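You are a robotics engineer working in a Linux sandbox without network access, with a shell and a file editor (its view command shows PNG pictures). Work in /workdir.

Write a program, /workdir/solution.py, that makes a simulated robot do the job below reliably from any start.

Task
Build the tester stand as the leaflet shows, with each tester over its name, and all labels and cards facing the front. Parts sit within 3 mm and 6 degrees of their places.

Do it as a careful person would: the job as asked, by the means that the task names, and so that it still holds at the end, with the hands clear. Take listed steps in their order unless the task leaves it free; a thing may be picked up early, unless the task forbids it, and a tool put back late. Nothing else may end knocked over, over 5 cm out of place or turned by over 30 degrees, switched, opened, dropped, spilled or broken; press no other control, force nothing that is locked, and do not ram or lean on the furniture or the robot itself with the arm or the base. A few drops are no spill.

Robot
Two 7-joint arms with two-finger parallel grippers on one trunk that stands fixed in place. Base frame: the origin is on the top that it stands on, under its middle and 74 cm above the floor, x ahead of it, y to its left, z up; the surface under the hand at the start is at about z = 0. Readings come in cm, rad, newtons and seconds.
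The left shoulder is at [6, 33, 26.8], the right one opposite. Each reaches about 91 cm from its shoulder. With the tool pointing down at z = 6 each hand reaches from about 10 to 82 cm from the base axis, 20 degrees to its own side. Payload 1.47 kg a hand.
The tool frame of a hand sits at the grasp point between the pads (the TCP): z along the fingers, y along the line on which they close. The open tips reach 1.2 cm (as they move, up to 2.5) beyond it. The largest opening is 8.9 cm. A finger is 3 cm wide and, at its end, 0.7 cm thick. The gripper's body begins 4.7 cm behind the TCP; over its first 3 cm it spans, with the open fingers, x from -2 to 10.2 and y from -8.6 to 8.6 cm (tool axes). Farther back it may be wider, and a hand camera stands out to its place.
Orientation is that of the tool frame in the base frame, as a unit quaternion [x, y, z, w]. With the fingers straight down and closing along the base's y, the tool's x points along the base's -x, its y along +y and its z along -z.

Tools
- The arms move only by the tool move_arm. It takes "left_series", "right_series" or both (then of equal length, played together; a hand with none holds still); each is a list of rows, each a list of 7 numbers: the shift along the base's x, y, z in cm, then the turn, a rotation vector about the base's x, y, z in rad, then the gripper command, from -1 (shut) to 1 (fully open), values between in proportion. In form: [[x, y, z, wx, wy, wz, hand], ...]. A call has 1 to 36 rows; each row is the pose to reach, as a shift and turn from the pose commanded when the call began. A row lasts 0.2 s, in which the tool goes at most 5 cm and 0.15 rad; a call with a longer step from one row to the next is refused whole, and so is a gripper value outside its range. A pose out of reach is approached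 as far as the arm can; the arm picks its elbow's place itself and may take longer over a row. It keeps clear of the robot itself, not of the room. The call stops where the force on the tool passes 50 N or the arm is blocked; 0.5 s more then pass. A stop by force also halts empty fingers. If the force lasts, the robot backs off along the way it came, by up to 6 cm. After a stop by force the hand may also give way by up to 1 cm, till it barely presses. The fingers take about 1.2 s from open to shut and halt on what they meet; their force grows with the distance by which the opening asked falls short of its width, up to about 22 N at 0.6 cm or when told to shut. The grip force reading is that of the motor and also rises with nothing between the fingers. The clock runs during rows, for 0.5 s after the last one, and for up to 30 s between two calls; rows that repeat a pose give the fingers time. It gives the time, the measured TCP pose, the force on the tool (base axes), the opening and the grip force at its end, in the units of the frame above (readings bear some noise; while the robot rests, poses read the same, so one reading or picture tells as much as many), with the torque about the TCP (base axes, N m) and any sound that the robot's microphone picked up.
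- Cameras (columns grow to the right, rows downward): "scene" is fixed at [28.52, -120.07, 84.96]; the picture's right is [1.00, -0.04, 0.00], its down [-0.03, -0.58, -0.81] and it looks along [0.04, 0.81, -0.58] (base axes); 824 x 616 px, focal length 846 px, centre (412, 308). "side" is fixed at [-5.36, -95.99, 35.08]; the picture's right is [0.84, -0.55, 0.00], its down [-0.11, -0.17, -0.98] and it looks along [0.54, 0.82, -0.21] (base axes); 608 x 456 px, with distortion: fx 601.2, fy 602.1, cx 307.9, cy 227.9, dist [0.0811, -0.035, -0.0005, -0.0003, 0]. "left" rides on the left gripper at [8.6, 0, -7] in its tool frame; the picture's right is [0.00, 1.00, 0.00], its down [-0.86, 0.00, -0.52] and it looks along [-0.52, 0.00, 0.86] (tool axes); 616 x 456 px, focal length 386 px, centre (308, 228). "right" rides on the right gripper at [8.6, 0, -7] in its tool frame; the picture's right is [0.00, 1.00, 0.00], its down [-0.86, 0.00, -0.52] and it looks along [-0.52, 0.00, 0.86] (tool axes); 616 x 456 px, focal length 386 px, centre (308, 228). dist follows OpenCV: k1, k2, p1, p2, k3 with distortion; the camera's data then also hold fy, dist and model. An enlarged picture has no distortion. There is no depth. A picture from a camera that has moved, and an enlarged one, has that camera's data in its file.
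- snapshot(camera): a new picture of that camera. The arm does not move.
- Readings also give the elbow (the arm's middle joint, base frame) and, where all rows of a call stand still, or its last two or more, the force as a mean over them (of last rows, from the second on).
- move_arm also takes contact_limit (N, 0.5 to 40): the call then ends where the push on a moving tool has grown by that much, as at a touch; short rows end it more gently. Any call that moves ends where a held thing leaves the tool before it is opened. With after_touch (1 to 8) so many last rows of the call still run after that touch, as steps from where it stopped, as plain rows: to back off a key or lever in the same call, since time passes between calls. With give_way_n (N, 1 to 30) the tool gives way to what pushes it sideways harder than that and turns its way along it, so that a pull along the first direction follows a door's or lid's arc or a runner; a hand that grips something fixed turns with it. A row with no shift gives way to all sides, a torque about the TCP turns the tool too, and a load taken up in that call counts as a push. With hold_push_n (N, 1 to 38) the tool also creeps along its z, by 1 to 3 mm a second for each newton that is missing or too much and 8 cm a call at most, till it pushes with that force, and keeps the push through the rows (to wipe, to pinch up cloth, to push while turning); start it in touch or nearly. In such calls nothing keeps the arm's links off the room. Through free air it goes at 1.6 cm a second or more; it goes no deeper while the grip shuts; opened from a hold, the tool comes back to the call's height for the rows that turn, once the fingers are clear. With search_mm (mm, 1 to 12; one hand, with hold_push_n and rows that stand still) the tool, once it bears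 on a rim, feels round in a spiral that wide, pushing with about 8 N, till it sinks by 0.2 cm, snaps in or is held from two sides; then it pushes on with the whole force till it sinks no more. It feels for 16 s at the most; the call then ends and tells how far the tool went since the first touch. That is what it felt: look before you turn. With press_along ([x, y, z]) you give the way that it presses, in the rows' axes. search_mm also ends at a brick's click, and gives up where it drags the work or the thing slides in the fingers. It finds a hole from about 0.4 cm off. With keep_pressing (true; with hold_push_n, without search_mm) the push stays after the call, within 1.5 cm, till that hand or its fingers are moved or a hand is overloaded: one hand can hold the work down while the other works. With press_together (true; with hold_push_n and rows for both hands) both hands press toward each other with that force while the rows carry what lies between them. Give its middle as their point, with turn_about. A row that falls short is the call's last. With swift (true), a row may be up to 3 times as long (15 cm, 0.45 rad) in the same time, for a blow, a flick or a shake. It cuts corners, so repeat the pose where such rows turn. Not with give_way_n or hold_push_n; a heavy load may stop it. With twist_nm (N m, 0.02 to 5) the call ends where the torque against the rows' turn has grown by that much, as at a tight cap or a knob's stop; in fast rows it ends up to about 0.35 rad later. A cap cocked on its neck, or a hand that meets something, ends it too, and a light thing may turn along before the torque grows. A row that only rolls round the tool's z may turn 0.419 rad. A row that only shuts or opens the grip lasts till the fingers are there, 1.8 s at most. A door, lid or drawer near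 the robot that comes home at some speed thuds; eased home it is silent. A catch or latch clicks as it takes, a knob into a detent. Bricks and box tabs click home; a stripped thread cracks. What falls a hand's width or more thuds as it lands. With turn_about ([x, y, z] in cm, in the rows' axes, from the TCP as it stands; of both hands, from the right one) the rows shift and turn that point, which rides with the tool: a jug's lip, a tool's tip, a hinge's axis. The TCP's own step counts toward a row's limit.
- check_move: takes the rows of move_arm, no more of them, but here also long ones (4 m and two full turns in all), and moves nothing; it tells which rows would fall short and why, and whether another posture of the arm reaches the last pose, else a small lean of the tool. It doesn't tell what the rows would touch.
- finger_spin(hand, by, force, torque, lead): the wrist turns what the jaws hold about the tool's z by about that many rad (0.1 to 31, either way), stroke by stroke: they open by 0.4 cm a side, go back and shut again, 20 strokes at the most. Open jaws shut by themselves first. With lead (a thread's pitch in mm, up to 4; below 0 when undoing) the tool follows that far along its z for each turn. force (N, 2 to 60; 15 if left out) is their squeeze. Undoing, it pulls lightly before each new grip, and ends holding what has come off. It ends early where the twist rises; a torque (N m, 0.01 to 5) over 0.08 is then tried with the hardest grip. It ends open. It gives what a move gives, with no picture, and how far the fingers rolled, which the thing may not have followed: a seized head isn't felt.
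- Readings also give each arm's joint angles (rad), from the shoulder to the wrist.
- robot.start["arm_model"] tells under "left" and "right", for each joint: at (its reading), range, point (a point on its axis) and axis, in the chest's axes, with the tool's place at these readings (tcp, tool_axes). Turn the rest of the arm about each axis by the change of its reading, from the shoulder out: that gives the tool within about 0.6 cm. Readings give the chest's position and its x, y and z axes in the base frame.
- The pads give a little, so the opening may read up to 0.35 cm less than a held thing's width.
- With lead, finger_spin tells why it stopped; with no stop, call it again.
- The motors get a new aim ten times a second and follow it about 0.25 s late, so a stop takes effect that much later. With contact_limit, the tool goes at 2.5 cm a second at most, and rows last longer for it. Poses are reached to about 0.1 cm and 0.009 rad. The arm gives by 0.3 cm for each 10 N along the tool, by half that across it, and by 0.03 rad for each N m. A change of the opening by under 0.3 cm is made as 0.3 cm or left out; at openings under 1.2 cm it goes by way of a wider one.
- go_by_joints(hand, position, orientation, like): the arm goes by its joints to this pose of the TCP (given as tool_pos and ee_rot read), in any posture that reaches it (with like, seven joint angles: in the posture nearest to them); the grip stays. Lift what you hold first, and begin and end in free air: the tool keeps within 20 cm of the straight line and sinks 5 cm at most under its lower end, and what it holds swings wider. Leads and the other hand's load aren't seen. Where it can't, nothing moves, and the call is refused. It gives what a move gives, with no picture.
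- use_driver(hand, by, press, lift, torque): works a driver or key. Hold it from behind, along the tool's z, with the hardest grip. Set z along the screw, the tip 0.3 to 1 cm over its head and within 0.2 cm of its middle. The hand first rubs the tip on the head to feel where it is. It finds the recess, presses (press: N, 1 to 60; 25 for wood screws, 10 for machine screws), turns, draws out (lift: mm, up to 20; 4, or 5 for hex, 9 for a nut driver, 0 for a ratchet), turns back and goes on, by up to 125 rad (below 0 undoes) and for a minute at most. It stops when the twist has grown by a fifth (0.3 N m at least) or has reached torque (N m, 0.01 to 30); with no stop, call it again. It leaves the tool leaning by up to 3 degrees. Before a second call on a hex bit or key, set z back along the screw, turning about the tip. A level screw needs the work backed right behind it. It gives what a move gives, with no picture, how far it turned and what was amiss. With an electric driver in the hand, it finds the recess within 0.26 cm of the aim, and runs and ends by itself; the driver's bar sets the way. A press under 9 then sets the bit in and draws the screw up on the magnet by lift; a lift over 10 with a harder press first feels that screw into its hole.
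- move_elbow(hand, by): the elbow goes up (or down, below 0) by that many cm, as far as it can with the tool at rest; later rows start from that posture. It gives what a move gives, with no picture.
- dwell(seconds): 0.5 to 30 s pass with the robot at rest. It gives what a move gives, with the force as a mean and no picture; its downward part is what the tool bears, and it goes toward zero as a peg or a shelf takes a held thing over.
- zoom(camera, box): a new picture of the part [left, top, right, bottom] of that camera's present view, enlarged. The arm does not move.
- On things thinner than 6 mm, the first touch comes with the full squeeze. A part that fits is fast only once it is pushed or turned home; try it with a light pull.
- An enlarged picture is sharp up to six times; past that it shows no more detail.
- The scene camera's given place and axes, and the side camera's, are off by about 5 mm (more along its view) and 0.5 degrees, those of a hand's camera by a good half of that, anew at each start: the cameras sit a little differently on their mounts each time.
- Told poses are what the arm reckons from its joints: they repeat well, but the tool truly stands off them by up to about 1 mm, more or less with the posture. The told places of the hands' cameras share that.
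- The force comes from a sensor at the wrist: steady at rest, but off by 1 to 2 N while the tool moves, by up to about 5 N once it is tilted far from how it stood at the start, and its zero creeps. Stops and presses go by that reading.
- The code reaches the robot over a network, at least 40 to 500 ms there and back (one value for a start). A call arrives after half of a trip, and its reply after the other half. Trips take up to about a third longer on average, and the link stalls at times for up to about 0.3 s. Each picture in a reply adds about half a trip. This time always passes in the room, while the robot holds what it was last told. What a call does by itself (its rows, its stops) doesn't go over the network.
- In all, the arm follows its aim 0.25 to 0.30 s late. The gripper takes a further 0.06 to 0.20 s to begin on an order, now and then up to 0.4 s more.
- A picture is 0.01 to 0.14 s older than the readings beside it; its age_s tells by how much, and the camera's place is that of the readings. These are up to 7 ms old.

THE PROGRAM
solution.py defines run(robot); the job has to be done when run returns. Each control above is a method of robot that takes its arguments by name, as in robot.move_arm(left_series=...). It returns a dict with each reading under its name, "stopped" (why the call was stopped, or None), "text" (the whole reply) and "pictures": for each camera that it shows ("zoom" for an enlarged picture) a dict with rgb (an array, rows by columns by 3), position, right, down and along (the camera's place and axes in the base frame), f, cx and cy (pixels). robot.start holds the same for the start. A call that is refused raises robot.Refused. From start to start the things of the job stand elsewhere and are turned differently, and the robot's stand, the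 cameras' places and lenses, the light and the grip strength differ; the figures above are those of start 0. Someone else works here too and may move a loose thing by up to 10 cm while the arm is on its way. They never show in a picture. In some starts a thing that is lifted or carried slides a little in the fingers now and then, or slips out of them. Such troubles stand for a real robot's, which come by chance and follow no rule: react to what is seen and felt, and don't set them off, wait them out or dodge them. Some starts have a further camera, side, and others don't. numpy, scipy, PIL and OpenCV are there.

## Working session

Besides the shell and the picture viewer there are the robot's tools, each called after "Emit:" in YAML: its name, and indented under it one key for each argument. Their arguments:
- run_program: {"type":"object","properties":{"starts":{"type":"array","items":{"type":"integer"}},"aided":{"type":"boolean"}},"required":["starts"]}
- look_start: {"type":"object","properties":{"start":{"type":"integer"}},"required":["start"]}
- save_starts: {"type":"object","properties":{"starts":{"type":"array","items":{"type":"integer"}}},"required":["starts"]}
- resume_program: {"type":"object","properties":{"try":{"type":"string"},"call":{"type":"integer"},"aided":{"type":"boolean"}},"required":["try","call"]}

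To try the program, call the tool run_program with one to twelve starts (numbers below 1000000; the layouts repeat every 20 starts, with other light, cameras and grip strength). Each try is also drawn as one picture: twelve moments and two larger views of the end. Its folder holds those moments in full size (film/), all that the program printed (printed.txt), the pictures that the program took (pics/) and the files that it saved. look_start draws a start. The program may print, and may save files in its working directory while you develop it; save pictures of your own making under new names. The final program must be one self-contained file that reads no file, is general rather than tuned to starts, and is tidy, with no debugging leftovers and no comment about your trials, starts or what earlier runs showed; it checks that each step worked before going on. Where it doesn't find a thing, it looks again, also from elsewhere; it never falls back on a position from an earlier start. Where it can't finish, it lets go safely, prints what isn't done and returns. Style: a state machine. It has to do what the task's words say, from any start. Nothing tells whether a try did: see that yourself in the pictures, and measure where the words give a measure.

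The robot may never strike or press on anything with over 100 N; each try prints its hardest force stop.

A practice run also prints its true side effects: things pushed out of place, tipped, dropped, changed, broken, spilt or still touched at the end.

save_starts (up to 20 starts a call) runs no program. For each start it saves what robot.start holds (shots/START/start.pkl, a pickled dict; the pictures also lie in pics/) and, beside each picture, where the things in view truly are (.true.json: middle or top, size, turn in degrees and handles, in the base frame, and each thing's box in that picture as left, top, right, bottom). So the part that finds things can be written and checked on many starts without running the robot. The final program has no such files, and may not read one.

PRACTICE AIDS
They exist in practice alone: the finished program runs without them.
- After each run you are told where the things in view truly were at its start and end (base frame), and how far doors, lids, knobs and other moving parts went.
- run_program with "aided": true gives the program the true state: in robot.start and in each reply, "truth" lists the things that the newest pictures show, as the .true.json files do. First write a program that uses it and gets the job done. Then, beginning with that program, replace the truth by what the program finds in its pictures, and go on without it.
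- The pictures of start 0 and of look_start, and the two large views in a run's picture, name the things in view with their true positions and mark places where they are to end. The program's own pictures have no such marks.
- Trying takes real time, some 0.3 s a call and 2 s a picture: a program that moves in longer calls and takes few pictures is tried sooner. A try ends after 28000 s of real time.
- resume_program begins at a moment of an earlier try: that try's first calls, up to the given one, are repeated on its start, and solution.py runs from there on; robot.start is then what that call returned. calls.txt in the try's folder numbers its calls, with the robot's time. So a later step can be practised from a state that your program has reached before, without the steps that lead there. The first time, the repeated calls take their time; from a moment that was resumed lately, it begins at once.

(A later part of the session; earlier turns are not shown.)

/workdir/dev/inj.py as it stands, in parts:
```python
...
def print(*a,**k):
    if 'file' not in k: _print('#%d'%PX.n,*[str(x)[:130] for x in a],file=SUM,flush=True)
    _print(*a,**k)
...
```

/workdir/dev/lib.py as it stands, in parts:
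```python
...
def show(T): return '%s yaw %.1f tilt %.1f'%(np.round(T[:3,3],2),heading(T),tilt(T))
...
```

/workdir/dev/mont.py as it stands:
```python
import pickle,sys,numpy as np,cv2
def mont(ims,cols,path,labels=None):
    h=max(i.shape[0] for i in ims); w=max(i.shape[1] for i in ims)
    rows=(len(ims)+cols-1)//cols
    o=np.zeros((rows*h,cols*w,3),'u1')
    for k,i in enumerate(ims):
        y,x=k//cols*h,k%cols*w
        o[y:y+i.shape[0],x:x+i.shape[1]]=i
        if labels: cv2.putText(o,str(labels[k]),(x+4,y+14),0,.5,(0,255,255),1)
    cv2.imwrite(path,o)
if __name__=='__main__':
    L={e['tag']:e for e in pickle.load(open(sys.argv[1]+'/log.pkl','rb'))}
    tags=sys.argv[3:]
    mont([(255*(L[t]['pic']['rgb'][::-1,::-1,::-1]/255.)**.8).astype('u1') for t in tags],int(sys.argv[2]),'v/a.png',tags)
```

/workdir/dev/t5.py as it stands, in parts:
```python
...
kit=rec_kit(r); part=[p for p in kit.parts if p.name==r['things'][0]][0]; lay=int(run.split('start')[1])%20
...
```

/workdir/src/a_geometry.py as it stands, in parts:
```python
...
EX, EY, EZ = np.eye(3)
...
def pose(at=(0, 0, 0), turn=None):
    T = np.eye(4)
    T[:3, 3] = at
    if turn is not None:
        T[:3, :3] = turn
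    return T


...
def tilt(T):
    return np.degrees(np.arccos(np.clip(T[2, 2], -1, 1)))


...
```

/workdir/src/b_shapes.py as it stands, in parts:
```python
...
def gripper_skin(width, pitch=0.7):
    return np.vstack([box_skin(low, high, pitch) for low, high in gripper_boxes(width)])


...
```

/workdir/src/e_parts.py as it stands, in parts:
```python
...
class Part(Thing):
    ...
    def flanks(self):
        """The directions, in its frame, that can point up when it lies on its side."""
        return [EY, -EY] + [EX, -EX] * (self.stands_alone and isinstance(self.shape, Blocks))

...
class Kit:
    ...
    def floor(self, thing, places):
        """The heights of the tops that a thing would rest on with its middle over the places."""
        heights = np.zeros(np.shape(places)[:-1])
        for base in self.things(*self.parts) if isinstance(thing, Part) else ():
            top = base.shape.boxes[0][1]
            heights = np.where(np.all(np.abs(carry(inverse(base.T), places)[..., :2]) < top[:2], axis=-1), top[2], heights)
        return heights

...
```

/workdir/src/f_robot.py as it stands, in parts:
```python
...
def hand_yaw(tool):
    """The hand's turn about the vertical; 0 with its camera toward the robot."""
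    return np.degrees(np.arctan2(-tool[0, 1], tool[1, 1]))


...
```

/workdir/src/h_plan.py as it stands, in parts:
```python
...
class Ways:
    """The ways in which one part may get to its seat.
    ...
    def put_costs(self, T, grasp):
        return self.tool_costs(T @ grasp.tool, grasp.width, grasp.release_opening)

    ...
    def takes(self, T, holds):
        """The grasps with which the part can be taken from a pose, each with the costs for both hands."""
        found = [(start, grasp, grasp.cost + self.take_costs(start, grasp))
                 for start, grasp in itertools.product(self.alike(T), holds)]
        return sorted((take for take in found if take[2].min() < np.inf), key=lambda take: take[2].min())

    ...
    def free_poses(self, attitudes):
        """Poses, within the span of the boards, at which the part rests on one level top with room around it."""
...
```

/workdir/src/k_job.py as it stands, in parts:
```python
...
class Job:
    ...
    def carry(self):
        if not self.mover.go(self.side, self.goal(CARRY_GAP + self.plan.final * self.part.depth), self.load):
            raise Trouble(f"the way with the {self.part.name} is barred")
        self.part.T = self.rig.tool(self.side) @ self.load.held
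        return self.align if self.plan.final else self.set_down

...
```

```bash
cd /workdir && cat src/j_eyes.py src/g_find.py
```

```text
# ---------------------------------------------------------------- looking

DOUBTFUL, CLUTTERED, SEEN, FOUND, FAIR, SURE = 0.5, 0.58, 0.65, 0.75, 0.82, 0.9
MOUNT_ERROR = [0.3, 0.3, 0.6, 0.3, 0.3, 0.3]
ARM_ERROR = [0.05, 0.05, 0.05, 0.07, 0.07, 0.07]
ARMS_APART = [0.1, 0.1, 0.1, 0.12, 0.12, 0.12]
SOCKETED = [0.1, 0.1, 0.04, 0.4, 0.4, 1.0]
STANDING = [1.0, 1.0, 0.04, 0.2, 0.2, 10]
LYING = [1.0, 1.0, 0.06, 1.0, 1.0, 10]
RESTING = [1.0, 1.0, 0.3, 4, 4, 10]
TUMBLED = [0.5, 0.5, 0.5, 8, 8, 8]
STAND_ERROR = [0.3, 0.3, 0.1, 0.15, 0.15, 1.0]
SEAT_PLAY = [0.03, 0.03, 0.02, 0.3, 0.3, 0.5]
SLOT_PLAY, SLOT_LEAN = [0.1, 0.03, 0.02, 1.0, 0.3, 0.5], 4.0
MATE_ERROR = [0.1, 0.1, 0.05, 1.0, 1.0, 1.0]
GRIP_ERROR = [0.3, 0.08, 0.3, 0.7, 3.0, 2.0]
WIDE, NARROW = (1.0, 0.6, 0.3, 0.15, 0.1), (0.3, 0.15, 0.1)
SAGS = (0.0, 0.5, 1.0, 1.5, 2.0, 2.5)
SWINGS = (-6, 6, -14, 14, -25, 25)


def nearer_first(place):
    return SIDES if place[1] > 0 else SIDES[::-1]


class Eyes:
    """Keeps the poses of the things true to what the hands' cameras show."""

    def __init__(self, rig, kit, mover):
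        self.rig, self.kit, self.mover = rig, kit, mover

    def picture(self, side, thing, margin=2.0, error=None):
        return self.rig.close_up(side, carry(thing.T, thing.corners), margin, error)

    def settle(self, thing, views, spread, reaches):
        """Fits a thing to pictures, of which the last is trusted most."""
        free = {thing: spread, **{view.error: (ARM_ERROR, view.told) for view in views[:-1]}}
        free.update({view.error: (MOUNT_ERROR, view.told) for view in views if view.mount.white is None})
        for view in views:
            view.error.T = np.eye(4)
        fit(views, [thing], free, reaches, self.kit.things(thing))

    def ways_to_rest(self, thing):
        """How a thing may rest near its pose, the most bound first: each a pose and its likely error."""
        ways = [(socket @ spin(EZ, 180 * (socket[:3, 0] @ thing.T[:3, 0] < 0)), SOCKETED)
                for socket in self.kit.sockets(thing) if apart(socket, thing.T)[0] < 1.0 and not thing.fallen]
        about = pose(thing.middle())
        ways.append((self.kit.laid_flat(thing, thing.T), (LYING, about) if thing.fallen else STANDING))
        return ways + [(thing.T, (TUMBLED if thing.fallen else RESTING, about))] * isinstance(thing, Part)

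    def best_rest(self, thing, views, rating):
        """Gives a thing the pose nearby that explains the pictures best. Returns its rating."""
        best, kept = 0.0, [(thing, thing.T)]
        for (thing.T, spread), reaches in itertools.product(self.ways_to_rest(thing), (NARROW, WIDE)):
            self.settle(thing, views, spread, reaches)
            score = rating()
            if score > best + 0.03 and self.kit.has_room(thing):
                best, kept = score, [(holder, holder.T) for holder in (thing, *(view.error for view in views))]
            if best > SURE:
                break
        for holder, T in kept:
            holder.T = T
        return best

    def track(self, side, thing):
        """Refines a thing's pose from where the hand is. Returns whether it is about where it was thought."""
        view, before, others = self.picture(side, thing), thing.T, self.kit.things(thing)
        for views in [thing.views[-2:] + [view]] + [[view]] * bool(thing.views):
            score = self.best_rest(thing, views, lambda: min(support([v], thing, others) for v in views))
            enough = SEEN if has_colours([view], thing, others) else SURE
            if score > enough and thing.displacement(before, thing.T) < 1.0:
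                thing.views = views
                self.kit.follow_stand()
                return True
            thing.T = before
        return False

    def overlook(self, sides, at, azimuth=0.0, elevation=72.0):
        """Brings the camera of one of the sides over a place. Returns that side, or None."""
        at = np.array([at[0], at[1], 3.0])
        return next((side for side in sides if self.mover.look(side, at, 42, bearing_merit(at, azimuth, elevation))), None)

    def scan(self, sides, at, thing=None):
        """Pictures of a place from three directions, enlarged if they are to show one thing."""
        posted = (self.overlook(sides, at, *bearing) for bearing in ((-55, 58), (55, 58), (0, 72)))
        return [self.picture(side, thing) if thing else self.rig.snapshot(side) for side in posted if side]

    def inspect(self, part):
        """Measures a fallen part closely and tells its pose from those that look like it."""
        views, others, seen = self.scan(nearer_first(part.middle()), part.middle(), part), self.kit.things(part), []
        for part.T in [part.T @ turn for turn in (np.eye(4), *part.lookalikes)]:
            self.best_rest(part, views, lambda: support(views, part, others))
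            seen.append((evidence(views, part, others), part.T))
        part.T = max(seen, key=lambda entry: entry[0])[1]
        self.best_rest(part, views, lambda: support(views, part, others))
        part.views = [view for view in views if support([view], part, others) > FOUND]
        if len(part.views) < 2:
            part.known = False
            raise Trouble(f"it is not clear how the {part.name} lies")

    def weigh(self, thing, views):
        """How well pictures show a thing near its pose, and those that do; in doubt a closer look decides."""
        others = self.kit.things(thing)
        score = self.best_rest(thing, views, lambda: support(views, thing, others, least=0.45))
        if score < DOUBTFUL or not has_colours(views, thing, others):
            return 0.0, []
        if score < SURE:
            close = self.picture(views[-1].side, thing)
            if is_clear(close, thing, others):
                wide, views = views, views + [close]
                score = self.best_rest(thing, views, lambda: np.average(
                    [support(wide, thing, others, least=0.45), support([close], thing, others)], weights=(1, 2)))
        return score, [view for view in views if support([view], thing, others, least=0.45) > FOUND]

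    def search(self, thing, views, near):
        """Looks for a thing in pictures of a place: in its sockets, standing, fallen. Returns whether it is there."""
        kit, before = self.kit, thing.T
        free = [T for T in kit.sockets(thing) if all(apart(T, part.T)[0] > 1 for part in kit.things(thing))]
        best, best_pose, best_views = 0.0, None, []
        upright = FOUND if isinstance(thing, Part) else CLUTTERED
        for tries, least, enough in ((free, SEEN, SEEN), (guesses(views, thing, kit, near, False), upright, SURE),
                                     (guesses(views, thing, kit, near, True), FOUND, SURE)):
            for thing.T in itertools.islice(tries, 8):
                score, showing = self.weigh(thing, views)
                if score > max(best, least):
                    best, best_pose, best_views = score, thing.T, showing
                if best > enough:
                    break
            if best > min(enough, FAIR):
                break
        if best_pose is None:
            thing.T = before
            return False
        thing.T, thing.views, thing.known = best_pose, best_views, True
        if isinstance(thing, Part) and thing.displacement(before, thing.T) > 0.6:
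            thing.on_stand = None
        kit.follow_stand()
        return True

    def has_strayed(self, thing, views):
        """Whether the pictures show the place of a thing well, and show that it is not there."""
        others = self.kit.things(thing)
        clear = [view for view in views if view.mount.white is not None and is_clear(view, thing, others)]
        return bool(clear) and (support(clear, thing, others, 0.2) < 0.45 or not has_colours(clear, thing, others))

    def take_stock(self, sides, at, *but):
        """Looks a place over and finds anew what has strayed there. Returns the pictures."""
        views = self.scan(sides, at)
        for thing in self.kit.things(*but):
            if self.has_strayed(thing, views):
                self.search(thing, views, thing.middle())
        return views

    def hunt(self, thing, near, sides=None):
        """Searches for a thing around a place, and then all over the table."""
        thing.known = False
        everywhere = [np.array([27.0, y, 0]) for y in (-28, 0, 28)]
        for place in [near] + sorted(everywhere, key=lambda place: abs(place[1] - near[1])):
            views = self.take_stock(sides or nearer_first(place), place)
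            if views and self.search(thing, views, place):
                return views
        raise Trouble(f"the {thing.name} is not to be seen")

    def find(self, thing, sides=None):
        """Finds a thing where it was, or else wherever it is."""
        near = thing.middle() if thing.known else self.kit.likely_place(thing)
        side = thing.known and self.overlook(sides or nearer_first(near), near)
        if not (side and self.track(side, thing)):
            self.hunt(thing, near, sides)

    def find_scenery(self):
        """Finds what stands behind the work, so that the hands may go nearer to it."""
        for thing in self.kit.scenery:
            if not thing.known:
                place = self.kit.likely_place(thing)
                views = self.scan(nearer_first(place), place)
                if views:
                    self.search(thing, views, place)

    def calibrate(self, side):
        """Finds how a camera sits on its hand, from views of the stand from several sides."""
        stand, mount, views = self.kit.stand, self.rig.mount[side], []
        middle = carry(stand.T, EZ * STAND_TOP)
        for azimuth, elevation, distance in ((0, 82, 34), (-75, 58, 35), (0, 50, 38), (75, 58, 35)):
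            if self.mover.look(side, middle, distance, bearing_merit(middle, azimuth, elevation)):
                views.append(self.picture(side, stand, 1.5))
        for errors, reaches in (({}, WIDE), ({view.error: (ARM_ERROR, view.told) for view in views}, NARROW[1:])):
            stand.T = levelled(stand.T, 0.0)
            fit(views, [stand], {stand: [1.0, 1.0, 0.03, 0.02, 0.02, 3.0], mount: MOUNT_ERROR, **errors}, reaches)
        if len(views) < 3 or min(support([view], stand) for view in views) < SEEN:
            return False
        plain = carry(stand.T, list(itertools.product((-7, -4, 4, 7), (-3, 3), [STAND_TOP])))
        mount.white = np.median(np.vstack([sample(view.rgb, view.project(plain)[0]) for view in views]), axis=0)
        stand.views = []
        return True

    def face_merit(self, part):
        """Rates a camera's place by how well it sees one of a part's two faces."""
        others = self.kit.things(part)

        def merit(eye):
            ray = unit(carry(inverse(part.T), eye) - EZ * part.height / 2)
            points = carry(part.T, part.label_points(-np.sign(ray[1]), 3))
            hidden = np.any([thing.hides(points.reshape(-1, 3), eye, 0.3) for thing in others], axis=0)
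            return 6 * abs(ray[1]) * (1 - 1.5 * hidden.mean())
        return merit

    def read_label(self, part):
        """Turns a part's frame so that its front is the printed face. Returns whether it could tell."""
        for side in nearer_first(part.middle()):
            if self.mover.look(side, part.middle(), 38, self.face_merit(part)) and self.track(side, part):
                printed = shows_print(part.views[-1], part, self.kit.things(part))
                if printed is not None:
                    from_front = carry(inverse(part.T), part.views[-1].eye)[1] < 0
                    part.T = part.T @ spin(EZ, 0 if printed == from_front else 180)
                    return True
        return False

    def watch_seat(self, watcher, part, azimuth):
        """Brings the free hand's camera to where it sees a part over its seat. Returns whether it could."""
        stand = self.kit.stand
        mouth = carry(stand.T @ part.seat, EZ * (part.depth + 1))
        keys = carry(raised(stand.T @ part.seat, part.depth + 0.3), part.corners[::2] * [1.05, 1.05, 0])
        blockers = self.kit.things(part, stand, *self.kit.posts) + [self.mover.hand(other(watcher))]
        outward = -np.sign(self.rig.shoulder[watcher][1])
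        bearing = bearing_merit(mouth, heading(stand.T) + 90 + outward * (90 - azimuth), 40)

        def merit(eye):
            return bearing(eye) - 4 * np.any([thing.hides(keys, eye, 0.1) for thing in blockers], axis=0).mean()
        return self.mover.look(watcher, mouth, 40, merit)

    def seat_pictures(self, side, part):
        """Pictures of a part and its seat from one place: a wide one and close ones of what has to meet."""
        error, stand = Placed(), self.kit.stand
        mouth = raised(stand.T @ part.seat, part.depth)
        groups = np.split(part.corners[::2], 2 if part is self.kit.header else 1)
        whole = np.vstack([carry(part.T, part.corners), carry(stand.T, stand.corners)])
        return [self.rig.close_up(side, whole, 1.0, error)] + [
            self.rig.close_up(side, np.vstack([carry(part.T, group), carry(mouth, group)]), 3.0, error)
            for group in groups]

    def fit_load(self, tool, load, views):
        """Finds how a part lies in the fingers, where it may have slid. Returns whether it is there."""
        part, others, spread = load.part, self.kit.things(load.part), (GRIP_ERROR, tool)
        sagged = [raised(tool @ load.gripped, -sag) for sag in SAGS]
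        score = best_fit(views, part, [(T, spread, NARROW) for T in [tool @ load.held, *sagged]], others, 0.96)
        if score < FAIR:
            tips = tool @ shift(z=finger_tip(load.grasp.width) - 1)
            swung = [tips @ spin(EY, swing) @ inverse(tips) @ T for swing in (0, *SWINGS) for T in sagged[::2]]
            tries = [(part.T, spread, NARROW[2:])] + [(T, spread, WIDE[1:]) for T in swung]
            score = best_fit(views, part, tries, others, FAIR)
        if score < SEEN:
            part.T = tool @ load.held
        load.held = inverse(tool) @ part.T
        return score >= SEEN

    def check_load(self, side, load):
        """Looks whether a hand still holds its part, and how."""
        tool = self.rig.tool(side)
        load.part.T = tool @ load.held
        return self.fit_load(tool, load, [self.picture(side, load.part, 3.0)])

    def measure_load(self, side, load, azimuths):
        """Measures a held part against the stand with both hands' cameras. Returns whether both were seen."""
        kit, rig, part, stand = self.kit, self.rig, load.part, self.kit.stand
        tool = rig.tool(side)
        part.T, stand.T = tool @ load.held, levelled(stand.T, 0.0)
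        watched = [view for azimuth in azimuths if self.watch_seat(other(side), part, azimuth)
                   for view in self.seat_pictures(other(side), part)]
        views = watched + self.seat_pictures(side, part)
        free = {stand: STAND_ERROR, part: (GRIP_ERROR, tool), **{view.error: (ARMS_APART, view.told) for view in watched}}
        mates = [mate for mate in kit.mates(part) if mate.seated]
        fit(views, [stand], {holder: free[holder] for holder in free if holder is not part}, WIDE, kit.things(stand))
        kit.follow_stand()
        if support(views, stand, kit.things(stand)) < SEEN:
            raise Trouble("the stand has moved")
        if not self.fit_load(tool, load, views):
            return False
        free.update({mate: MATE_ERROR for mate in mates})
        fit(views, [stand, part, *mates], free, NARROW[1:], kit.things())
        for mate in mates:
            mate.on_stand = inverse(stand.T) @ mate.T
        kit.follow_stand()
        load.held, stand.views = inverse(tool) @ part.T, []
        return True

    def measure_seated(self, parts, views):
        """Measures parts that stand in their seats. Returns those that the pictures show there."""
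        kit, stand = self.kit, self.kit.stand
        fit(views, [stand], {view.error: (ARMS_APART, view.told) for view in views}, NARROW, kit.things(stand))
        return [part for part in parts if self.fit_seated(part, views) > SEEN]

    def fit_seated(self, part, views):
        """Fits a part within the play of its seat, unless the pictures clearly show it elsewhere."""
        seat, others = self.kit.seat_line(part, part.T), self.kit.things(part)
        leans = (0, -SLOT_LEAN, SLOT_LEAN) if part is self.kit.ticket else (0,)
        play = SLOT_PLAY if part is self.kit.ticket else SEAT_PLAY
        snug = best_fit(views, part, [(seat @ spin(EX, lean), play, NARROW) for lean in leans], others, SURE)
        if snug < FAIR:
            in_seat = part.T
            loose = best_fit(views, part, [(seat, RESTING, WIDE)], others, SURE)
            if loose > snug + 0.2:
                return loose
            part.T = in_seat
        return snug

    def front_pictures(self, parts):
        """Pictures of the stand and of parts on it, from the front left and the front right."""
        stand, views = self.kit.stand, []
        middle = carry(stand.T, EZ * 7)
        for side, azimuth in zip(SIDES, (-28, 28)):
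            if self.mover.look(side, middle, 44, bearing_merit(middle, heading(stand.T) + 90 + azimuth, 42)):
                error = Placed()
                views += [self.picture(side, thing, 2.5, error) for thing in (stand, *parts)]
        return views


# ---------------------------------------------------------------- finding things

WORK_AREA = np.array([8.0, -62.0]), np.array([54.0, 62.0])
GRID, SEARCH_RADIUS = 0.5, 22.0
DIRECTIONS = 8
TIPS = (15, 30, 42, 54, 64, 73, 82, 90, 98, 107, 118, 135, 180)
INKED, BLANK = 0.045, 0.025


def colour_match(rgb, colour):
    """How well shares of white match a colour, in light or shade."""
    level = np.maximum(rgb.max(axis=-1), 0.02)
    tint = np.linalg.norm(rgb / level[..., None] - np.divide(colour, max(colour)), axis=-1)
    return np.exp(-0.5 * ((tint / 0.14) ** 2 + (np.log(level / max(colour)) / 0.6) ** 2))


def in_sight(view, points, others):
    seen = view.within(view.project(points)[0], 2)
    for other in [*view.limbs, *others]:
        seen &= ~other.hides(points, view.eye, 0.05)
    return seen


def has_colours(views, thing, others):
    """Whether the pictures have a thing's colours where they should."""
    matches = []
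    for view in views:
        local = thing.shape.surface(carry(inverse(thing.T), view.eye))
        local = local[in_sight(view, carry(thing.T, local), [other for other in others if isinstance(other, Part)])]
        paint = thing.paint(thing.T, local)
        if paint:
            rgb = sample(view.blurred(1.4), view.project(carry(thing.T, local))[0]) / view.mount.white
            matches += list(np.max([colour_match(rgb, colour) * shown for colour, shown in paint], axis=0))
    return len(matches) < 3 or np.mean(matches) > 0.25


def direction_bins(normals):
    return np.arctan2(normals[..., 1], normals[..., 0]) / np.pi * DIRECTIONS


def edge_nearness(view, known):
    """For each direction, how near each pixel is to an edge across it that no known thing explains."""
    image = 16 * np.sqrt(cv2.GaussianBlur(view.rgb, (0, 0), 1.0))
    slopes = np.stack([cv2.Sobel(image, cv2.CV_32F, 1, 0), cv2.Sobel(image, cv2.CV_32F, 0, 1)])
    strongest = np.linalg.norm(slopes, axis=0).argmax(axis=-1)
    dx, dy = np.take_along_axis(slopes, strongest[None, ..., None], -1)[..., 0]
    edges = cv2.Canny(dx.astype(np.int16), dy.astype(np.int16), 10, 22, L2gradient=True)
    for thing in known:
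        for pixel in EdgeMatch(view, thing, 0.2, known).pixels:
            cv2.circle(edges, [int(v + 0.5) for v in pixel], 2, 0, -1)
    direction, near = direction_bins(np.dstack([dx, dy])), []
    for k in range(DIRECTIONS):
        across = np.abs((direction - k + DIRECTIONS / 2) % DIRECTIONS - DIRECTIONS / 2) < 1
        distance = cv2.distanceTransform(np.uint8(~((edges > 0) & across)), cv2.DIST_L2, 3)
        near.append(np.exp(-0.5 * (np.minimum(distance, 20) / 2.5) ** 2))
    return np.array(near) - 0.4 * np.mean(near, axis=0)


class Clues:
    """Rates how well one picture shows a thing at a pose T, moved by each of many shifts."""

    def __init__(self, view, thing, known):
        self.view, self.thing, self.nearness = view, thing, edge_nearness(view, known)
        self.match = functools.cache(lambda colour: colour_match(view.blurred(1.4) / view.mount.white, colour))

    def pixels(self, points, shifts):
        """Rows and columns of the shifted points, and which of them are in the picture."""
        camera = self.view.camera
        x, y, z = np.float32(carry(inverse(camera), points).T)[:, None] + np.float32(shifts @ camera[:3, :3]).T[..., None]
        scale = np.float32(self.view.f) / np.maximum(z, 1)
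        column, row = ((v * scale + float(middle + 0.5)).astype(np.int32) for v, middle in zip((x, y), self.view.centre))
        inside = (column > 0) & (column < self.view.size[0]) & (row > 0) & (row < self.view.size[1])
        return row * inside, column * inside, inside

    def colour(self, T, shifts):
        local = self.thing.shape.surface(carry(inverse(T), self.view.eye))
        paint = self.thing.paint(T, local)
        if not paint:
            return np.ones(len(shifts))
        row, column, inside = self.pixels(carry(T, local), shifts)
        likeness = np.max([self.match(colour)[row, column] * shown for colour, shown in paint], axis=0)
        return np.minimum(1, 1.5 * (likeness * inside).sum(axis=1) / max(len(local), 1))

    def outline(self, T, shifts):
        local, across, weight = self.thing.shape.contour(carry(inverse(T), self.view.eye), self.view.f)
        some = np.searchsorted(np.cumsum(weight), (np.arange(60) + 0.5) / 60 * weight.sum())
        direction = np.round(direction_bins(across[some] @ T[:3, :3].T @ self.view.camera[:3, :3])).astype(int)
        row, column, inside = self.pixels(carry(T, local[some]), shifts)
        return (self.nearness[direction % DIRECTIONS, row, column] * inside).mean(axis=1)


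class Terrain:
    """The heights of what a part may come to rest on, or against, around a place."""

    CELL, CELLS = 0.25, 300

    def __init__(self, middle, things):
        self.middle, self.heights = middle[:2], np.zeros((self.CELLS, self.CELLS), np.float32)
        boxes = [carry(thing.T, box_corners(*box)) for thing in things for box in thing.shape.boxes]
        for corners in sorted(boxes, key=lambda corners: corners[:, 2].max()):
            outline = cv2.convexHull(self.cells(corners[:, :2] - self.middle) + self.CELLS // 2)
            cv2.fillConvexPoly(self.heights, outline, float(corners[:, 2].max()))
        self.beside = cv2.dilate(self.heights, np.ones((5, 5), np.uint8))

    def cells(self, offsets):
        return np.round(offsets / self.CELL).astype(np.int32)

    def rests(self, thing, T, offsets):
        """Of the level offsets from a pose T, those at which a thing is at rest, each with the height for that."""
        skin = carry(T, thing.skin) - (*self.middle, 0)
        skin = skin[np.argsort(skin[:, 2])]
        tiles = np.round(skin[:, :2] / max(1.2, thing.height / 7))
        under = skin[np.unique(tiles, axis=0, return_index=True)[1]]
        index = ((self.cells(offsets) + self.CELLS // 2) @ [1, self.CELLS])[:, None] + self.cells(under[:, :2]) @ [1, self.CELLS]
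        height = (self.heights.take(index) - np.float32(under[:, 2])).max(axis=1)
        touches = height[:, None] + np.float32(under[:, 2]) - self.beside.take(index) < 0.6
        along = under[:, :2] @ unit(T[:2, 2])
        steady = touches[:, along < 0.3].any(axis=1) & touches[:, along > -0.3].any(axis=1)
        return np.c_[offsets, height][steady]


def attitudes(thing, fallen):
    """The ways in which a thing may be turned, with its middle over the origin."""
    if not isinstance(thing, Part):
        return [spin(EZ, yaw) for yaw in range(-132, -47, 3) if not fallen]
    if fallen:
        rolls = (0, 90)[:len(thing.flanks()) // 2]
        turns = [spin(EZ, yaw) @ spin(EX, tip) @ spin(EZ, roll)
                 for yaw, tip, roll in itertools.product(range(0, 360, 8), TIPS, rolls)
                 if tip <= 90 or not thing.reversible]
    else:
        turns = [spin(EZ, yaw) for yaw in range(0, 180, 12) if thing.stands_alone]
    return [turn @ shift(z=-thing.height / 2) for turn in turns]


def guesses(views, thing, kit, near, fallen):
    """The poses around a place at which the pictures seem to show a thing, the likeliest first."""
    known = kit.things(thing) + kit.known_scenery()
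    clues, terrain = [Clues(view, thing, known) for view in views], Terrain(near, known)
    steps = np.arange(-SEARCH_RADIUS, SEARCH_RADIUS + GRID, GRID)
    offsets = np.array(list(itertools.product(steps, steps)))
    offsets = offsets[np.all((offsets + near[:2] > WORK_AREA[0]) & (offsets + near[:2] < WORK_AREA[1]), axis=1)]
    rated = []
    for T in (shift(*near[:2]) @ T for T in attitudes(thing, fallen)):
        shifts = terrain.rests(thing, T, offsets) if isinstance(thing, Part) else np.pad(offsets, ((0, 0), (0, 1)))
        colour = np.mean([clue.colour(T, shifts) for clue in clues], axis=0)
        shifts, colour = shifts[colour > 0.35], colour[colour > 0.35]
        if len(shifts):
            scores = colour * np.mean([clue.outline(T, shifts) for clue in clues], axis=0)
            rated += [(scores[i], pose(shifts[i]) @ T) for i in np.argsort(-scores)[:6]]
    taken = []
    for score, T in sorted(rated, key=lambda entry: -entry[0]):
        if score > 0.15 and all(thing.displacement(T, other) > 0.9 for other in taken):
            taken.append(T)
            yield T


def ink(view, part, others):
    """The contrast of fine detail on the face that a part turns to the camera; None if it is hidden."""
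    eye = carry(inverse(part.T), view.eye)
    points = carry(part.T, part.label_points(-np.sign(eye[1]), 64))
    seen = in_sight(view, points.reshape(-1, 3), others).reshape(64, 64)
    seen = cv2.erode(np.uint8(seen), np.ones((9, 9), np.uint8)) > 0
    if seen.mean() < 0.4 or abs(unit(eye - EZ * part.height / 2)[1]) < 0.15:
        return None
    face = np.log(sample(view.blurred(0.7), view.project(points)[0]).mean(axis=-1) + 10)
    detail = cv2.GaussianBlur(face, (0, 0), 1.2) - cv2.GaussianBlur(face, (0, 0), 1.2, sigmaY=5)
    return np.percentile(np.abs(detail[seen]), 80)


def shows_print(view, part, others):
    """Whether the face that a part turns to the camera bears its writing; None if that is unclear."""
    contrast = ink(view, part, others)
    return None if contrast is None or BLANK < contrast < INKED else bool(contrast >= INKED)
```

```bash
cd /workdir && cat dev/t9.py dev/t5.py dev/lib.py dev/inj.py; cat dev/build.py
```

```text
exec(open('/workdir/dev/t5.py').read().split('t0=time')[0])
w=Ways(pl,part,2); t0=time.time()
print('endings',len(w.endings),[(round(g.tool[2,3],1),round(hand_yaw(s@g.tool)),round(180-tilt(s@g.tool)),c.round(1).tolist()) for g,s,c in w.endings[:6]],'%.0fs'%(time.time()-t0))
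print('standing',len(w.standing_stops),[show(s[0].start) for s in w.standing_stops[:6]],'%.0fs'%(time.time()-t0))
print('lying',len(w.lying_stops),'%.0fs'%(time.time()-t0))
for s in w.lying_stops[:4]: print('  ',show(s[0].start),desc(s[0]))
tk=w.takes(part.T,w.holds); print('takes',len(tk))
print('relay',len(w.relaying(part.T,w.holds,w.lying_stops)))
print('low',[(round(g.tool[2,3],1),round(180-tilt(part.T@g.tool)),round(carry(part.T@g.tool,gripper_skin(g.width))[:,2].min(),2)) for _,g,_ in tk])
"""t5.py run call [real]: plans offline for the part last looked at before that call"""
exec(open('/workdir/dev/lib.py').read())
run,n=sys.argv[1],int(sys.argv[2])
R=[r for r in pickle.load(open('/workdir/runs/'+run+'/rec.pkl','rb')) if r['n']<=n]; r=R[-1]
kit=rec_kit(r); part=[p for p in kit.parts if p.name==r['things'][0]][0]; lay=int(run.split('start')[1])%20
for p in kit.parts:
    if apart(p.T,kit.seat_line(p,p.T))[0]<.3: p.on_stand=inverse(kit.stand.T)@p.T
true_scenery(kit,lay)
rig=Rig(Fake(lay)); pl=Planner(rig,kit); print(part.name,show(part.T))
t0=time.time(); last=None; k=0
for i,p in enumerate(pl.plans(part,0)):
    key=p.part,type(p.grasp),p.final,p.final or tilt(p.goal)>20,p.grasp.play,p.grasp.roll
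    k=k+1 if key==last else 0; last=key
    if k<1: print(i,'%.0fs'%(time.time()-t0),desc(p))
print('end %.0fs'%(time.time()-t0))
import glob,sys,os,pickle,time,json
exec(compile(''.join(open(f).read() for f in sorted(glob.glob('/workdir/src/*.py'))),'all','exec'))
sys.path.insert(0,'/workdir/dev')
from mont import mont
np.set_printoptions(precision=2,suppress=True,linewidth=170)
def show(T): return '%s yaw %.1f tilt %.1f'%(np.round(T[:3,3],2),heading(T),tilt(T))
class Fake:
    class Refused(Exception): pass
    def __init__(s,n): s.start=pickle.load(open(f'/workdir/shots/{n}/start.pkl','rb'))
    def check_move(s,**k): return {'text':''}
NAMES={'stand':'tester stand','night lotion':'night lotion tester','foot talc':'foot talc tester','hand lotion':'hand lotion tester'}
def truth_kit(n):
    T={}
    for f in glob.glob(f'/workdir/shots/{n}/pics/*.true.json'):
        for t in json.load(open(f))['things']: T[t['name'],tuple(t['centre'])]=t
    kit=Kit()
    posts=sorted((t for t in T.values() if t['name']=='grooved post'),key=lambda t:t['centre'][1])
    for th in (kit.stand,kit.card_board,kit.tester_board,*kit.parts):
        c=[t for t in T.values() if t['name']==NAMES.get(th.name,th.name)]
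        if th in kit.posts: c=posts[kit.posts.index(th):][:1]
        if not c or c[0].get('yaw') is None: continue
        t=c[0]; th.T=pose((*t['centre'][:2],t['foot_top_z'][0]))@spin(EZ,t['yaw']); th.known=True
    return kit
@functools.lru_cache(None)
def pic_map(run):
    calls=[int(l.split()[0]) for l in open(run+'/calls.txt') if l.split()[-1] in('zoom','snapshot')]
    files=sorted((os.path.basename(f)[:-4] for f in glob.glob(run+'/pics/*.png') if not os.path.basename(f).startswith('000')),key=lambda f:int(f.split('_')[0]))
    assert len(calls)==len(files),(len(calls),len(files))
    return dict(zip(calls,files))
def load_pic(run,id):
    id=pic_map(run)[int(id.split('_')[0])]
    j=json.load(open(f'{run}/pics/{id}.json')); j['rgb']=cv2.imread(f'{run}/pics/{id}.png')[:,:,::-1]; return j
def load_view(run,v,with_error=True):
    hands=[Placed(T,gripper_shape(w,n==len(gripper_boxes(3.0)))) for T,w,n in v['hands']]
    for b in v.get('arms',()): a=Arm(b[:2]); a.balls=b; hands.append(a)
    m=Mount(); m.T=v['mount'].copy(); m.white=v.get('white'); o=View(load_pic(run,v['id']),v.get('side'),m,Placed(v['error'].copy()) if with_error else None,hands); o.id=v['id']; o.truth=v['truth']; return o
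def rec_kit(r):
    kit=Kit()
    for t in (kit.stand,kit.card_board,kit.tester_board,*kit.parts,*kit.scenery):
        if t.name in r['poses']: t.T=r['poses'][t.name].copy(); t.known=True
    return kit
def draw(view,things,others=(),flip=True):
    im=np.ascontiguousarray((255*(view.rgb[:,:,::-1]/255.)**.8).astype('u1'))
    for t in things:
        m=EdgeMatch(view,t,.15,list(things)+list(others))
        if not len(m.local): continue
        close=(m.belief*(np.abs(m.found)<np.maximum(.05*m.scale,1)[:,None])).max(1)
        for p,c in zip(m.pixels,close): cv2.circle(im,(int(p[0]*8),int(p[1]*8)),8,(0,255,0) if c>.4 else (0,0,255),-1,cv2.LINE_AA,3)
    return im[::-1,::-1].copy() if flip else im
def snapshots(run):
    """full snapshots of a run with the last poses known in it"""
    R=pickle.load(open(run+'/rec.pkl','rb')); seen=set(); out=[]
    for r in R:
        for v in r['views']:
            if v['id'] not in seen and 'zoom' not in v['id']: seen.add(v['id']); out.append((r,v))
    return R,out
def whites(run,R):
    kit=rec_kit(R[-1]); W={}
    for side,r in zip(SIDES,[r for r in R if r['tag']=='calibrate']):
        P=carry(kit.stand.T,[(x,y,2.4) for x in(-7,-4,4,7) for y in(-3,3)])
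        W[side]=np.median(np.vstack([sample(w.rgb,w.project(P)[0]) for w in (load_view(run,v) for v in r['views'])]),0)
    return W
def true_scenery(kit,n):
    T={}
    for f in glob.glob('/workdir/shots/%d/pics/*.true.json'%n):
        for t in json.load(open(f))['things']: T[t['name']]=t
    def P(n): t=T[n]; return pose((*t['centre'][:2],0))@spin(EZ,t['yaw'])
    for th,tr in zip(kit.scenery,(P('linen basket')@shift(0,-11.2),P('tester stand leaflet')@shift(0,-9.65))): th.T=tr; th.known=True
def desc(p):
    g=p.grasp.tool; t=p.start@g
    return '%s %s %s%.1f at%.1f play%.1f roll%.0f yaw %.0f>%.0f tilt %.0f'%(p.part.name,type(p.grasp).__name__,p.side[0].upper(),p.cost,g[2,3],p.grasp.play,p.grasp.roll,hand_yaw(t),hand_yaw(p.goal@g),180-tilt(t))+('' if p.final else ' @'+show(p.goal)+' | '+desc(p.sequels[0]))
# injection harness: DROPS = {part name: count}; PHASES = weights for lift, carry, align
import random
RNG=random.Random(); ARMED=[None]; LEFT=dict(DROPS); SKIPPED=set(); SUM=open('sum.txt','w')
def note(*a): print('#%d'%PX.n,*a,file=SUM,flush=True); log('  ***',*a)
def truth_line(part):
    t=true_of(part); return t and '%s yaw %s tilt %s'%(t['centre'],t.get('yaw'),t.get('tilt'))
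def slip(rig,side):
    rig.grip(side,rig.width(side)+1.0); rig.play(side,[rig.tool(side)]*2); rig.grip(side,0.0)
def fire(job,phase):
    if ARMED[0]==phase:
        ARMED[0]=None; LEFT[job.part.name]-=1; job.rounds.clear(); note('DROP',job.part.name,phase); return True
_take=Job.take
def take(s):
    r=_take(s)
    ARMED[0]=RNG.choices(('lift','carry','align'),PHASES)[0] if LEFT.get(s.part.name,0)>0 and s.plan.final else None
    return r
Job.take=take
_holds=Job.holds
def holds(s):
    if fire(s,'lift'): slip(s.rig,s.side)
    return _holds(s)
Job.holds=holds
_follow=Rig.follow
def follow(rig,side,legs,*a,**k):
    if JOB.load and side==JOB.side and fire(JOB,'carry'):
        poses=[T for leg in legs for T in leg.eased(*GENTLE)]; n=RNG.randrange(1,len(poses)); first=max(0,n-8)
        if first: rig.play(side,poses[:first])
        rows=rig.rows(side,rig.tool(side),poses[first:n+3])
        for row in rows[n-first:]: row[6]=2*min(OPEN,rig.width(side)+1.5)/OPEN-1
        rig.reply=rig.robot.move_arm(**{side+'_series':rows}); rig.grip(side,0.0)
        return 'injected: the held thing left the tool'
    return _follow(rig,side,legs,*a,**k)
Rig.follow=follow
_measure=Eyes.measure_load
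def measure_load(s,side,load,*a):
    if ARMED[0]=='align' and RNG.random()<.7 and fire(JOB,'align'): slip(s.rig,side); raise Trouble('injected: left the tool')
    return _measure(s,side,load,*a)
Eyes.measure_load=measure_load
_plan=Job.make_plan
def make_plan(s):
    r=_plan(s); p=s.plan
    note('plan',s.part.name,truth_line(s.part),type(p.grasp).__name__,p.grasp.play,p.grasp.roll,p.side,'final' if p.final else 'to '+show(p.goal)); return r
Job.make_plan=make_plan
_recover=Job.recover
def recover(s):
    if time.time()-T0>CAP: note('CAP'); return None
    s.rounds['recover']=0; return _recover(s)
Job.recover=recover
_print=print
def print(*a,**k):
    if 'file' not in k: _print('#%d'%PX.n,*[str(x)[:130] for x in a],file=SUM,flush=True)
    _print(*a,**k)
_choose=Job.choose
def choose(s):
    part=next((p for p in s.kit.parts if not p.seated),None)
    if time.time()-T0>CAP or s.rounds['noplan',part]>=2 or s.rounds[part]>7:
        note('GIVE UP',part and part.name,part and truth_line(part)); return None
    if not any(LEFT.values()) and all(p.seated for p in s.kit.parts if p.name in DROPS): note('ALL DONE'); return None
    return _choose(s)
Job.choose=choose
_mp=Job.make_plan
def make_plan2(s):
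    try: return _mp(s)
    except Trouble: s.rounds['noplan',s.part]+=1; raise
Job.make_plan=make_plan2
"""build.py [tail.py ...]: concatenates src/ (and dev tails) into solution.py"""
import glob,sys,os
os.chdir('/workdir')
s=''.join(open(f).read() for f in sorted(glob.glob('src/*.py')))
for t in sys.argv[1:]:
    s+='\n\n'+(open('dev/'+t).read() if t.endswith('.py') else t)+'\n'
open('solution.py','w').write(s)
compile(s,'solution.py','exec')
print(len(s.splitlines()),'lines')
```

```bash
cd /workdir && export OMP_NUM_THREADS=1 OPENBLAS_NUM_THREADS=1 && (python3 dev/t9.py 033_start18 1122 > /tmp/a.txt 2>&1 & python3 dev/t9.py 033_start10 941 > /tmp/b.txt 2>&1; wait); cut -c1-420 /tmp/a.txt /tmp/b.txt
```

```text
hand lotion [ 26.07 -32.61   1.95] yaw -71.0 tilt 96.4
endings 59 [(np.float64(8.2), 5, 35, [0.9, 0.9]), (np.float64(8.1), 5, 45, [1.1, 1.1]), (np.float64(8.2), 5, 30, [1.1, 1.1]), (np.float64(8.1), -175, 38, [1.6, 1.6]), (np.float64(8.1), -175, 45, [1.7, 1.7]), (np.float64(8.2), 5, 25, [1.8, 1.8])] 3s
standing 30 ['[ 37.84 -34.46   0.6 ] yaw -135.0 tilt 0.0', '[ 37.84 -34.46   0.6 ] yaw 0.0 tilt 0.0', '[ 37.84 -29.96   0.6 ] yaw -135.0 tilt 0.0', '[ 37.84 -29.96   0.6 ] yaw 0.0 tilt 0.0', '[ 37.84 -25.46   0.6 ] yaw -90.0 tilt 0.0', '[ 37.84 -25.46   0.6 ] yaw -135.0 tilt 0.0'] 14s
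lying 0 83s
takes 61
relay 0
low [(np.float64(0.5), 19, np.float64(1.16)), (np.float64(0.4), 19, np.float64(1.37)), (np.float64(0.3), 19, np.float64(1.58)), (np.float64(-0.5), 39, np.float64(1.17)), (np.float64(-0.7), 39, np.float64(1.39)), (np.float64(0.5), 19, np.float64(1.16)), (np.float64(-0.9), 39, np.float64(1.61)), (np.float64(0.4), 19, np.float64(1.37)), (np.float64(5.6), 39, np.float64(0.49)), (np.float64(0.3), 19, np.float64(1.58)), (n
night lotion [ 37.8  -38.78   2.81] yaw -33.6 tilt 96.6
endings 46 [(np.float64(6.9), -3, 15, [0.4, 0.4]), (np.float64(6.9), -3, 20, [0.5, 0.5]), (np.float64(6.9), -3, 25, [0.6, 0.6]), (np.float64(6.9), -3, 30, [0.8, 0.9]), (np.float64(7.0), -3, 12, [0.8, 0.8]), (np.float64(6.9), -3, 35, [0.9, 1.1])] 2s
standing 30 ['[ 37.05 -39.45   0.6 ] yaw -45.0 tilt 0.0', '[ 37.05 -39.45   0.6 ] yaw -180.0 tilt 0.0', '[ 37.05 -39.45   0.6 ] yaw 0.0 tilt 0.0', '[ 37.05 -34.95   0.6 ] yaw -180.0 tilt 0.0', '[ 37.05 -34.95   0.6 ] yaw 0.0 tilt 0.0', '[ 32.55 -39.45   0.6 ] yaw 0.0 tilt 0.0'] 11s
lying 30 116s
   [ 14.55 -31.25   1.25] yaw 0.0 tilt 90.0 night lotion Grasp L3.8 at8.2 play1.8 roll0 yaw 90>-3 tilt 45
   [ 18.3  -25.2    1.25] yaw 45.0 tilt 90.0 night lotion Grasp L3.8 at6.6 play1.8 roll0 yaw 135>-3 tilt 45
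   [ 14.55 -26.75   1.25] yaw 0.0 tilt 90.0 night lotion Grasp L3.8 at6.6 play1.8 roll0 yaw 90>-3 tilt 45
   [ 19.85 -16.95   1.25] yaw 90.0 tilt 90.0 night lotion Grasp L3.8 at6.6 play1.8 roll0 yaw -180>-3 tilt 45
takes 52
relay 0
low [(np.float64(4.1), 19, np.float64(0.58)), (np.float64(4.0), 19, np.float64(0.79)), (np.float64(3.9), 19, np.float64(1.0)), (np.float64(4.1), 19, np.float64(0.58)), (np.float64(4.0), 19, np.float64(0.79)), (np.float64(3.9), 19, np.float64(1.0)), (np.float64(4.7), 9, np.float64(0.3)), (np.float64(5.7), 19, np.float64(0.4)), (np.float64(4.7), 9, np.float64(0.5)), (np.float64(5.6), 19, np.float64(0.6)), (np.float64(1
```

```bash
cd /workdir && cat > dev/t10.py <<'E'
exec(open('/workdir/dev/t5.py').read().split('t0=time')[0])
w=Ways(pl,part,2); t0=time.time()
tk=w.takes(part.T,w.holds)
for st,g,c in tk[:14]:
    t=st@g.tool; print('take at %.1f yaw %.0f tilt %.0f rolltilt %.2f'%(g.tool[2,3],hand_yaw(t),180-tilt(t),t[2,1]),c.round(1),'w',g.width,'axis',g.tool[:3,2].round(2),'cam',g.tool[:3,0].round(2))
print([ (f,round(f@part.T[2,:3],2)) for f in part.flanks()])
up=max(part.flanks(),key=lambda f:f@part.T[2,:3])
A=pose(turn=[-EZ,np.cross(up,-EZ),up])
for T in list(w.free_poses([A]))[::4]:
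    out=[]
    for st,g,c in tk[:12]:
        tool=T@g.tool
        out.append('%.1f/%.2f'%(w.put_costs(T,g).min(),carry(tool,gripper_skin(g.width))[:,2].min()-kit.floor(part,T[:3,3])))
    print(show(T),*out)
E
OMP_NUM_THREADS=1 python3 dev/t10.py 033_start10 941 | cut -c1-220
```

```text
night lotion [ 37.8  -38.78   2.81] yaw -33.6 tilt 96.6
take at 4.1 yaw -173 tilt 19 rolltilt -0.10 [inf 5.4] w 2.5 axis [-0.91  0.    0.42] cam [ 0.42 -0.    0.91]
take at 4.0 yaw -173 tilt 19 rolltilt -0.10 [inf 5.5] w 2.5 axis [-0.91  0.    0.42] cam [ 0.42 -0.    0.91]
take at 3.9 yaw -173 tilt 19 rolltilt -0.10 [inf 5.6] w 2.5 axis [-0.91  0.    0.42] cam [ 0.42 -0.    0.91]
take at 4.1 yaw 7 tilt 19 rolltilt 0.10 [inf 5.6] w 2.5 axis [-0.91  0.    0.42] cam [-0.42  0.   -0.91]
take at 4.0 yaw 7 tilt 19 rolltilt 0.10 [inf 5.7] w 2.5 axis [-0.91  0.    0.42] cam [-0.42  0.   -0.91]
take at 3.9 yaw 7 tilt 19 rolltilt 0.10 [inf 5.8] w 2.5 axis [-0.91  0.    0.42] cam [-0.42  0.   -0.91]
take at 4.7 yaw 7 tilt 9 rolltilt 0.10 [inf 5.8] w 2.5 axis [-1.  0. -0.] cam [ 0. -0. -1.]
take at 5.7 yaw -173 tilt 19 rolltilt -0.10 [inf 5.9] w 2.5 axis [-0.91  0.    0.42] cam [ 0.42 -0.    0.91]
take at 4.7 yaw 7 tilt 9 rolltilt 0.10 [inf 5.9] w 2.5 axis [-1.  0. -0.] cam [ 0. -0. -1.]
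take at 5.6 yaw -173 tilt 19 rolltilt -0.10 [inf  6.] w 2.5 axis [-0.91  0.    0.42] cam [ 0.42 -0.    0.91]
take at 1.5 yaw -173 tilt 9 rolltilt -0.10 [inf  6.] w 2.5 axis [-1.  0. -0.] cam [-0.  0.  1.]
take at 5.5 yaw -173 tilt 19 rolltilt -0.10 [inf  6.] w 2.5 axis [-0.91  0.    0.42] cam [ 0.42 -0.    0.91]
take at 4.7 yaw 7 tilt 9 rolltilt 0.10 [inf  6.] w 2.5 axis [-1.  0. -0.] cam [ 0. -0. -1.]
take at 1.5 yaw -173 tilt 9 rolltilt -0.10 [inf 6.1] w 2.5 axis [-1.  0. -0.] cam [-0.  0.  1.]
[(array([0., 1., 0.]), np.float64(-0.1)), (array([-0., -1., -0.]), np.float64(0.1))]
[ 37.85 -39.45   1.85] yaw 90.0 tilt 90.0 inf/-4.90 inf/-4.90 inf/-4.90 inf/-4.90 inf/-4.90 inf/-4.90 inf/-4.90 inf/-4.90 inf/-4.90 inf/-4.90 inf/-4.90 inf/-4.90
[ 19.85 -39.45   1.25] yaw 90.0 tilt 90.0 inf/-4.90 inf/-4.90 inf/-4.90 inf/-4.90 inf/-4.90 inf/-4.90 inf/-4.90 inf/-4.90 inf/-4.90 inf/-4.90 inf/-4.90 inf/-4.90
[ 19.85 -21.45   1.25] yaw 90.0 tilt 90.0 inf/-4.90 inf/-4.90 inf/-4.90 inf/-4.90 inf/-4.90 inf/-4.90 inf/-4.90 inf/-4.90 inf/-4.90 inf/-4.90 inf/-4.90 inf/-4.90
[19.85 -3.45  1.25] yaw 90.0 tilt 90.0 inf/-4.90 inf/-4.90 inf/-4.90 inf/-4.90 inf/-4.90 inf/-4.90 inf/-4.90 inf/-4.90 inf/-4.90 inf/-4.90 inf/-4.90 inf/-4.90
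[19.85 14.55  1.25] yaw 90.0 tilt 90.0 inf/-4.90 inf/-4.90 inf/-4.90 inf/-4.90 inf/-4.90 inf/-4.90 inf/-4.90 inf/-4.90 inf/-4.90 inf/-4.90 inf/-4.90 inf/-4.90
```

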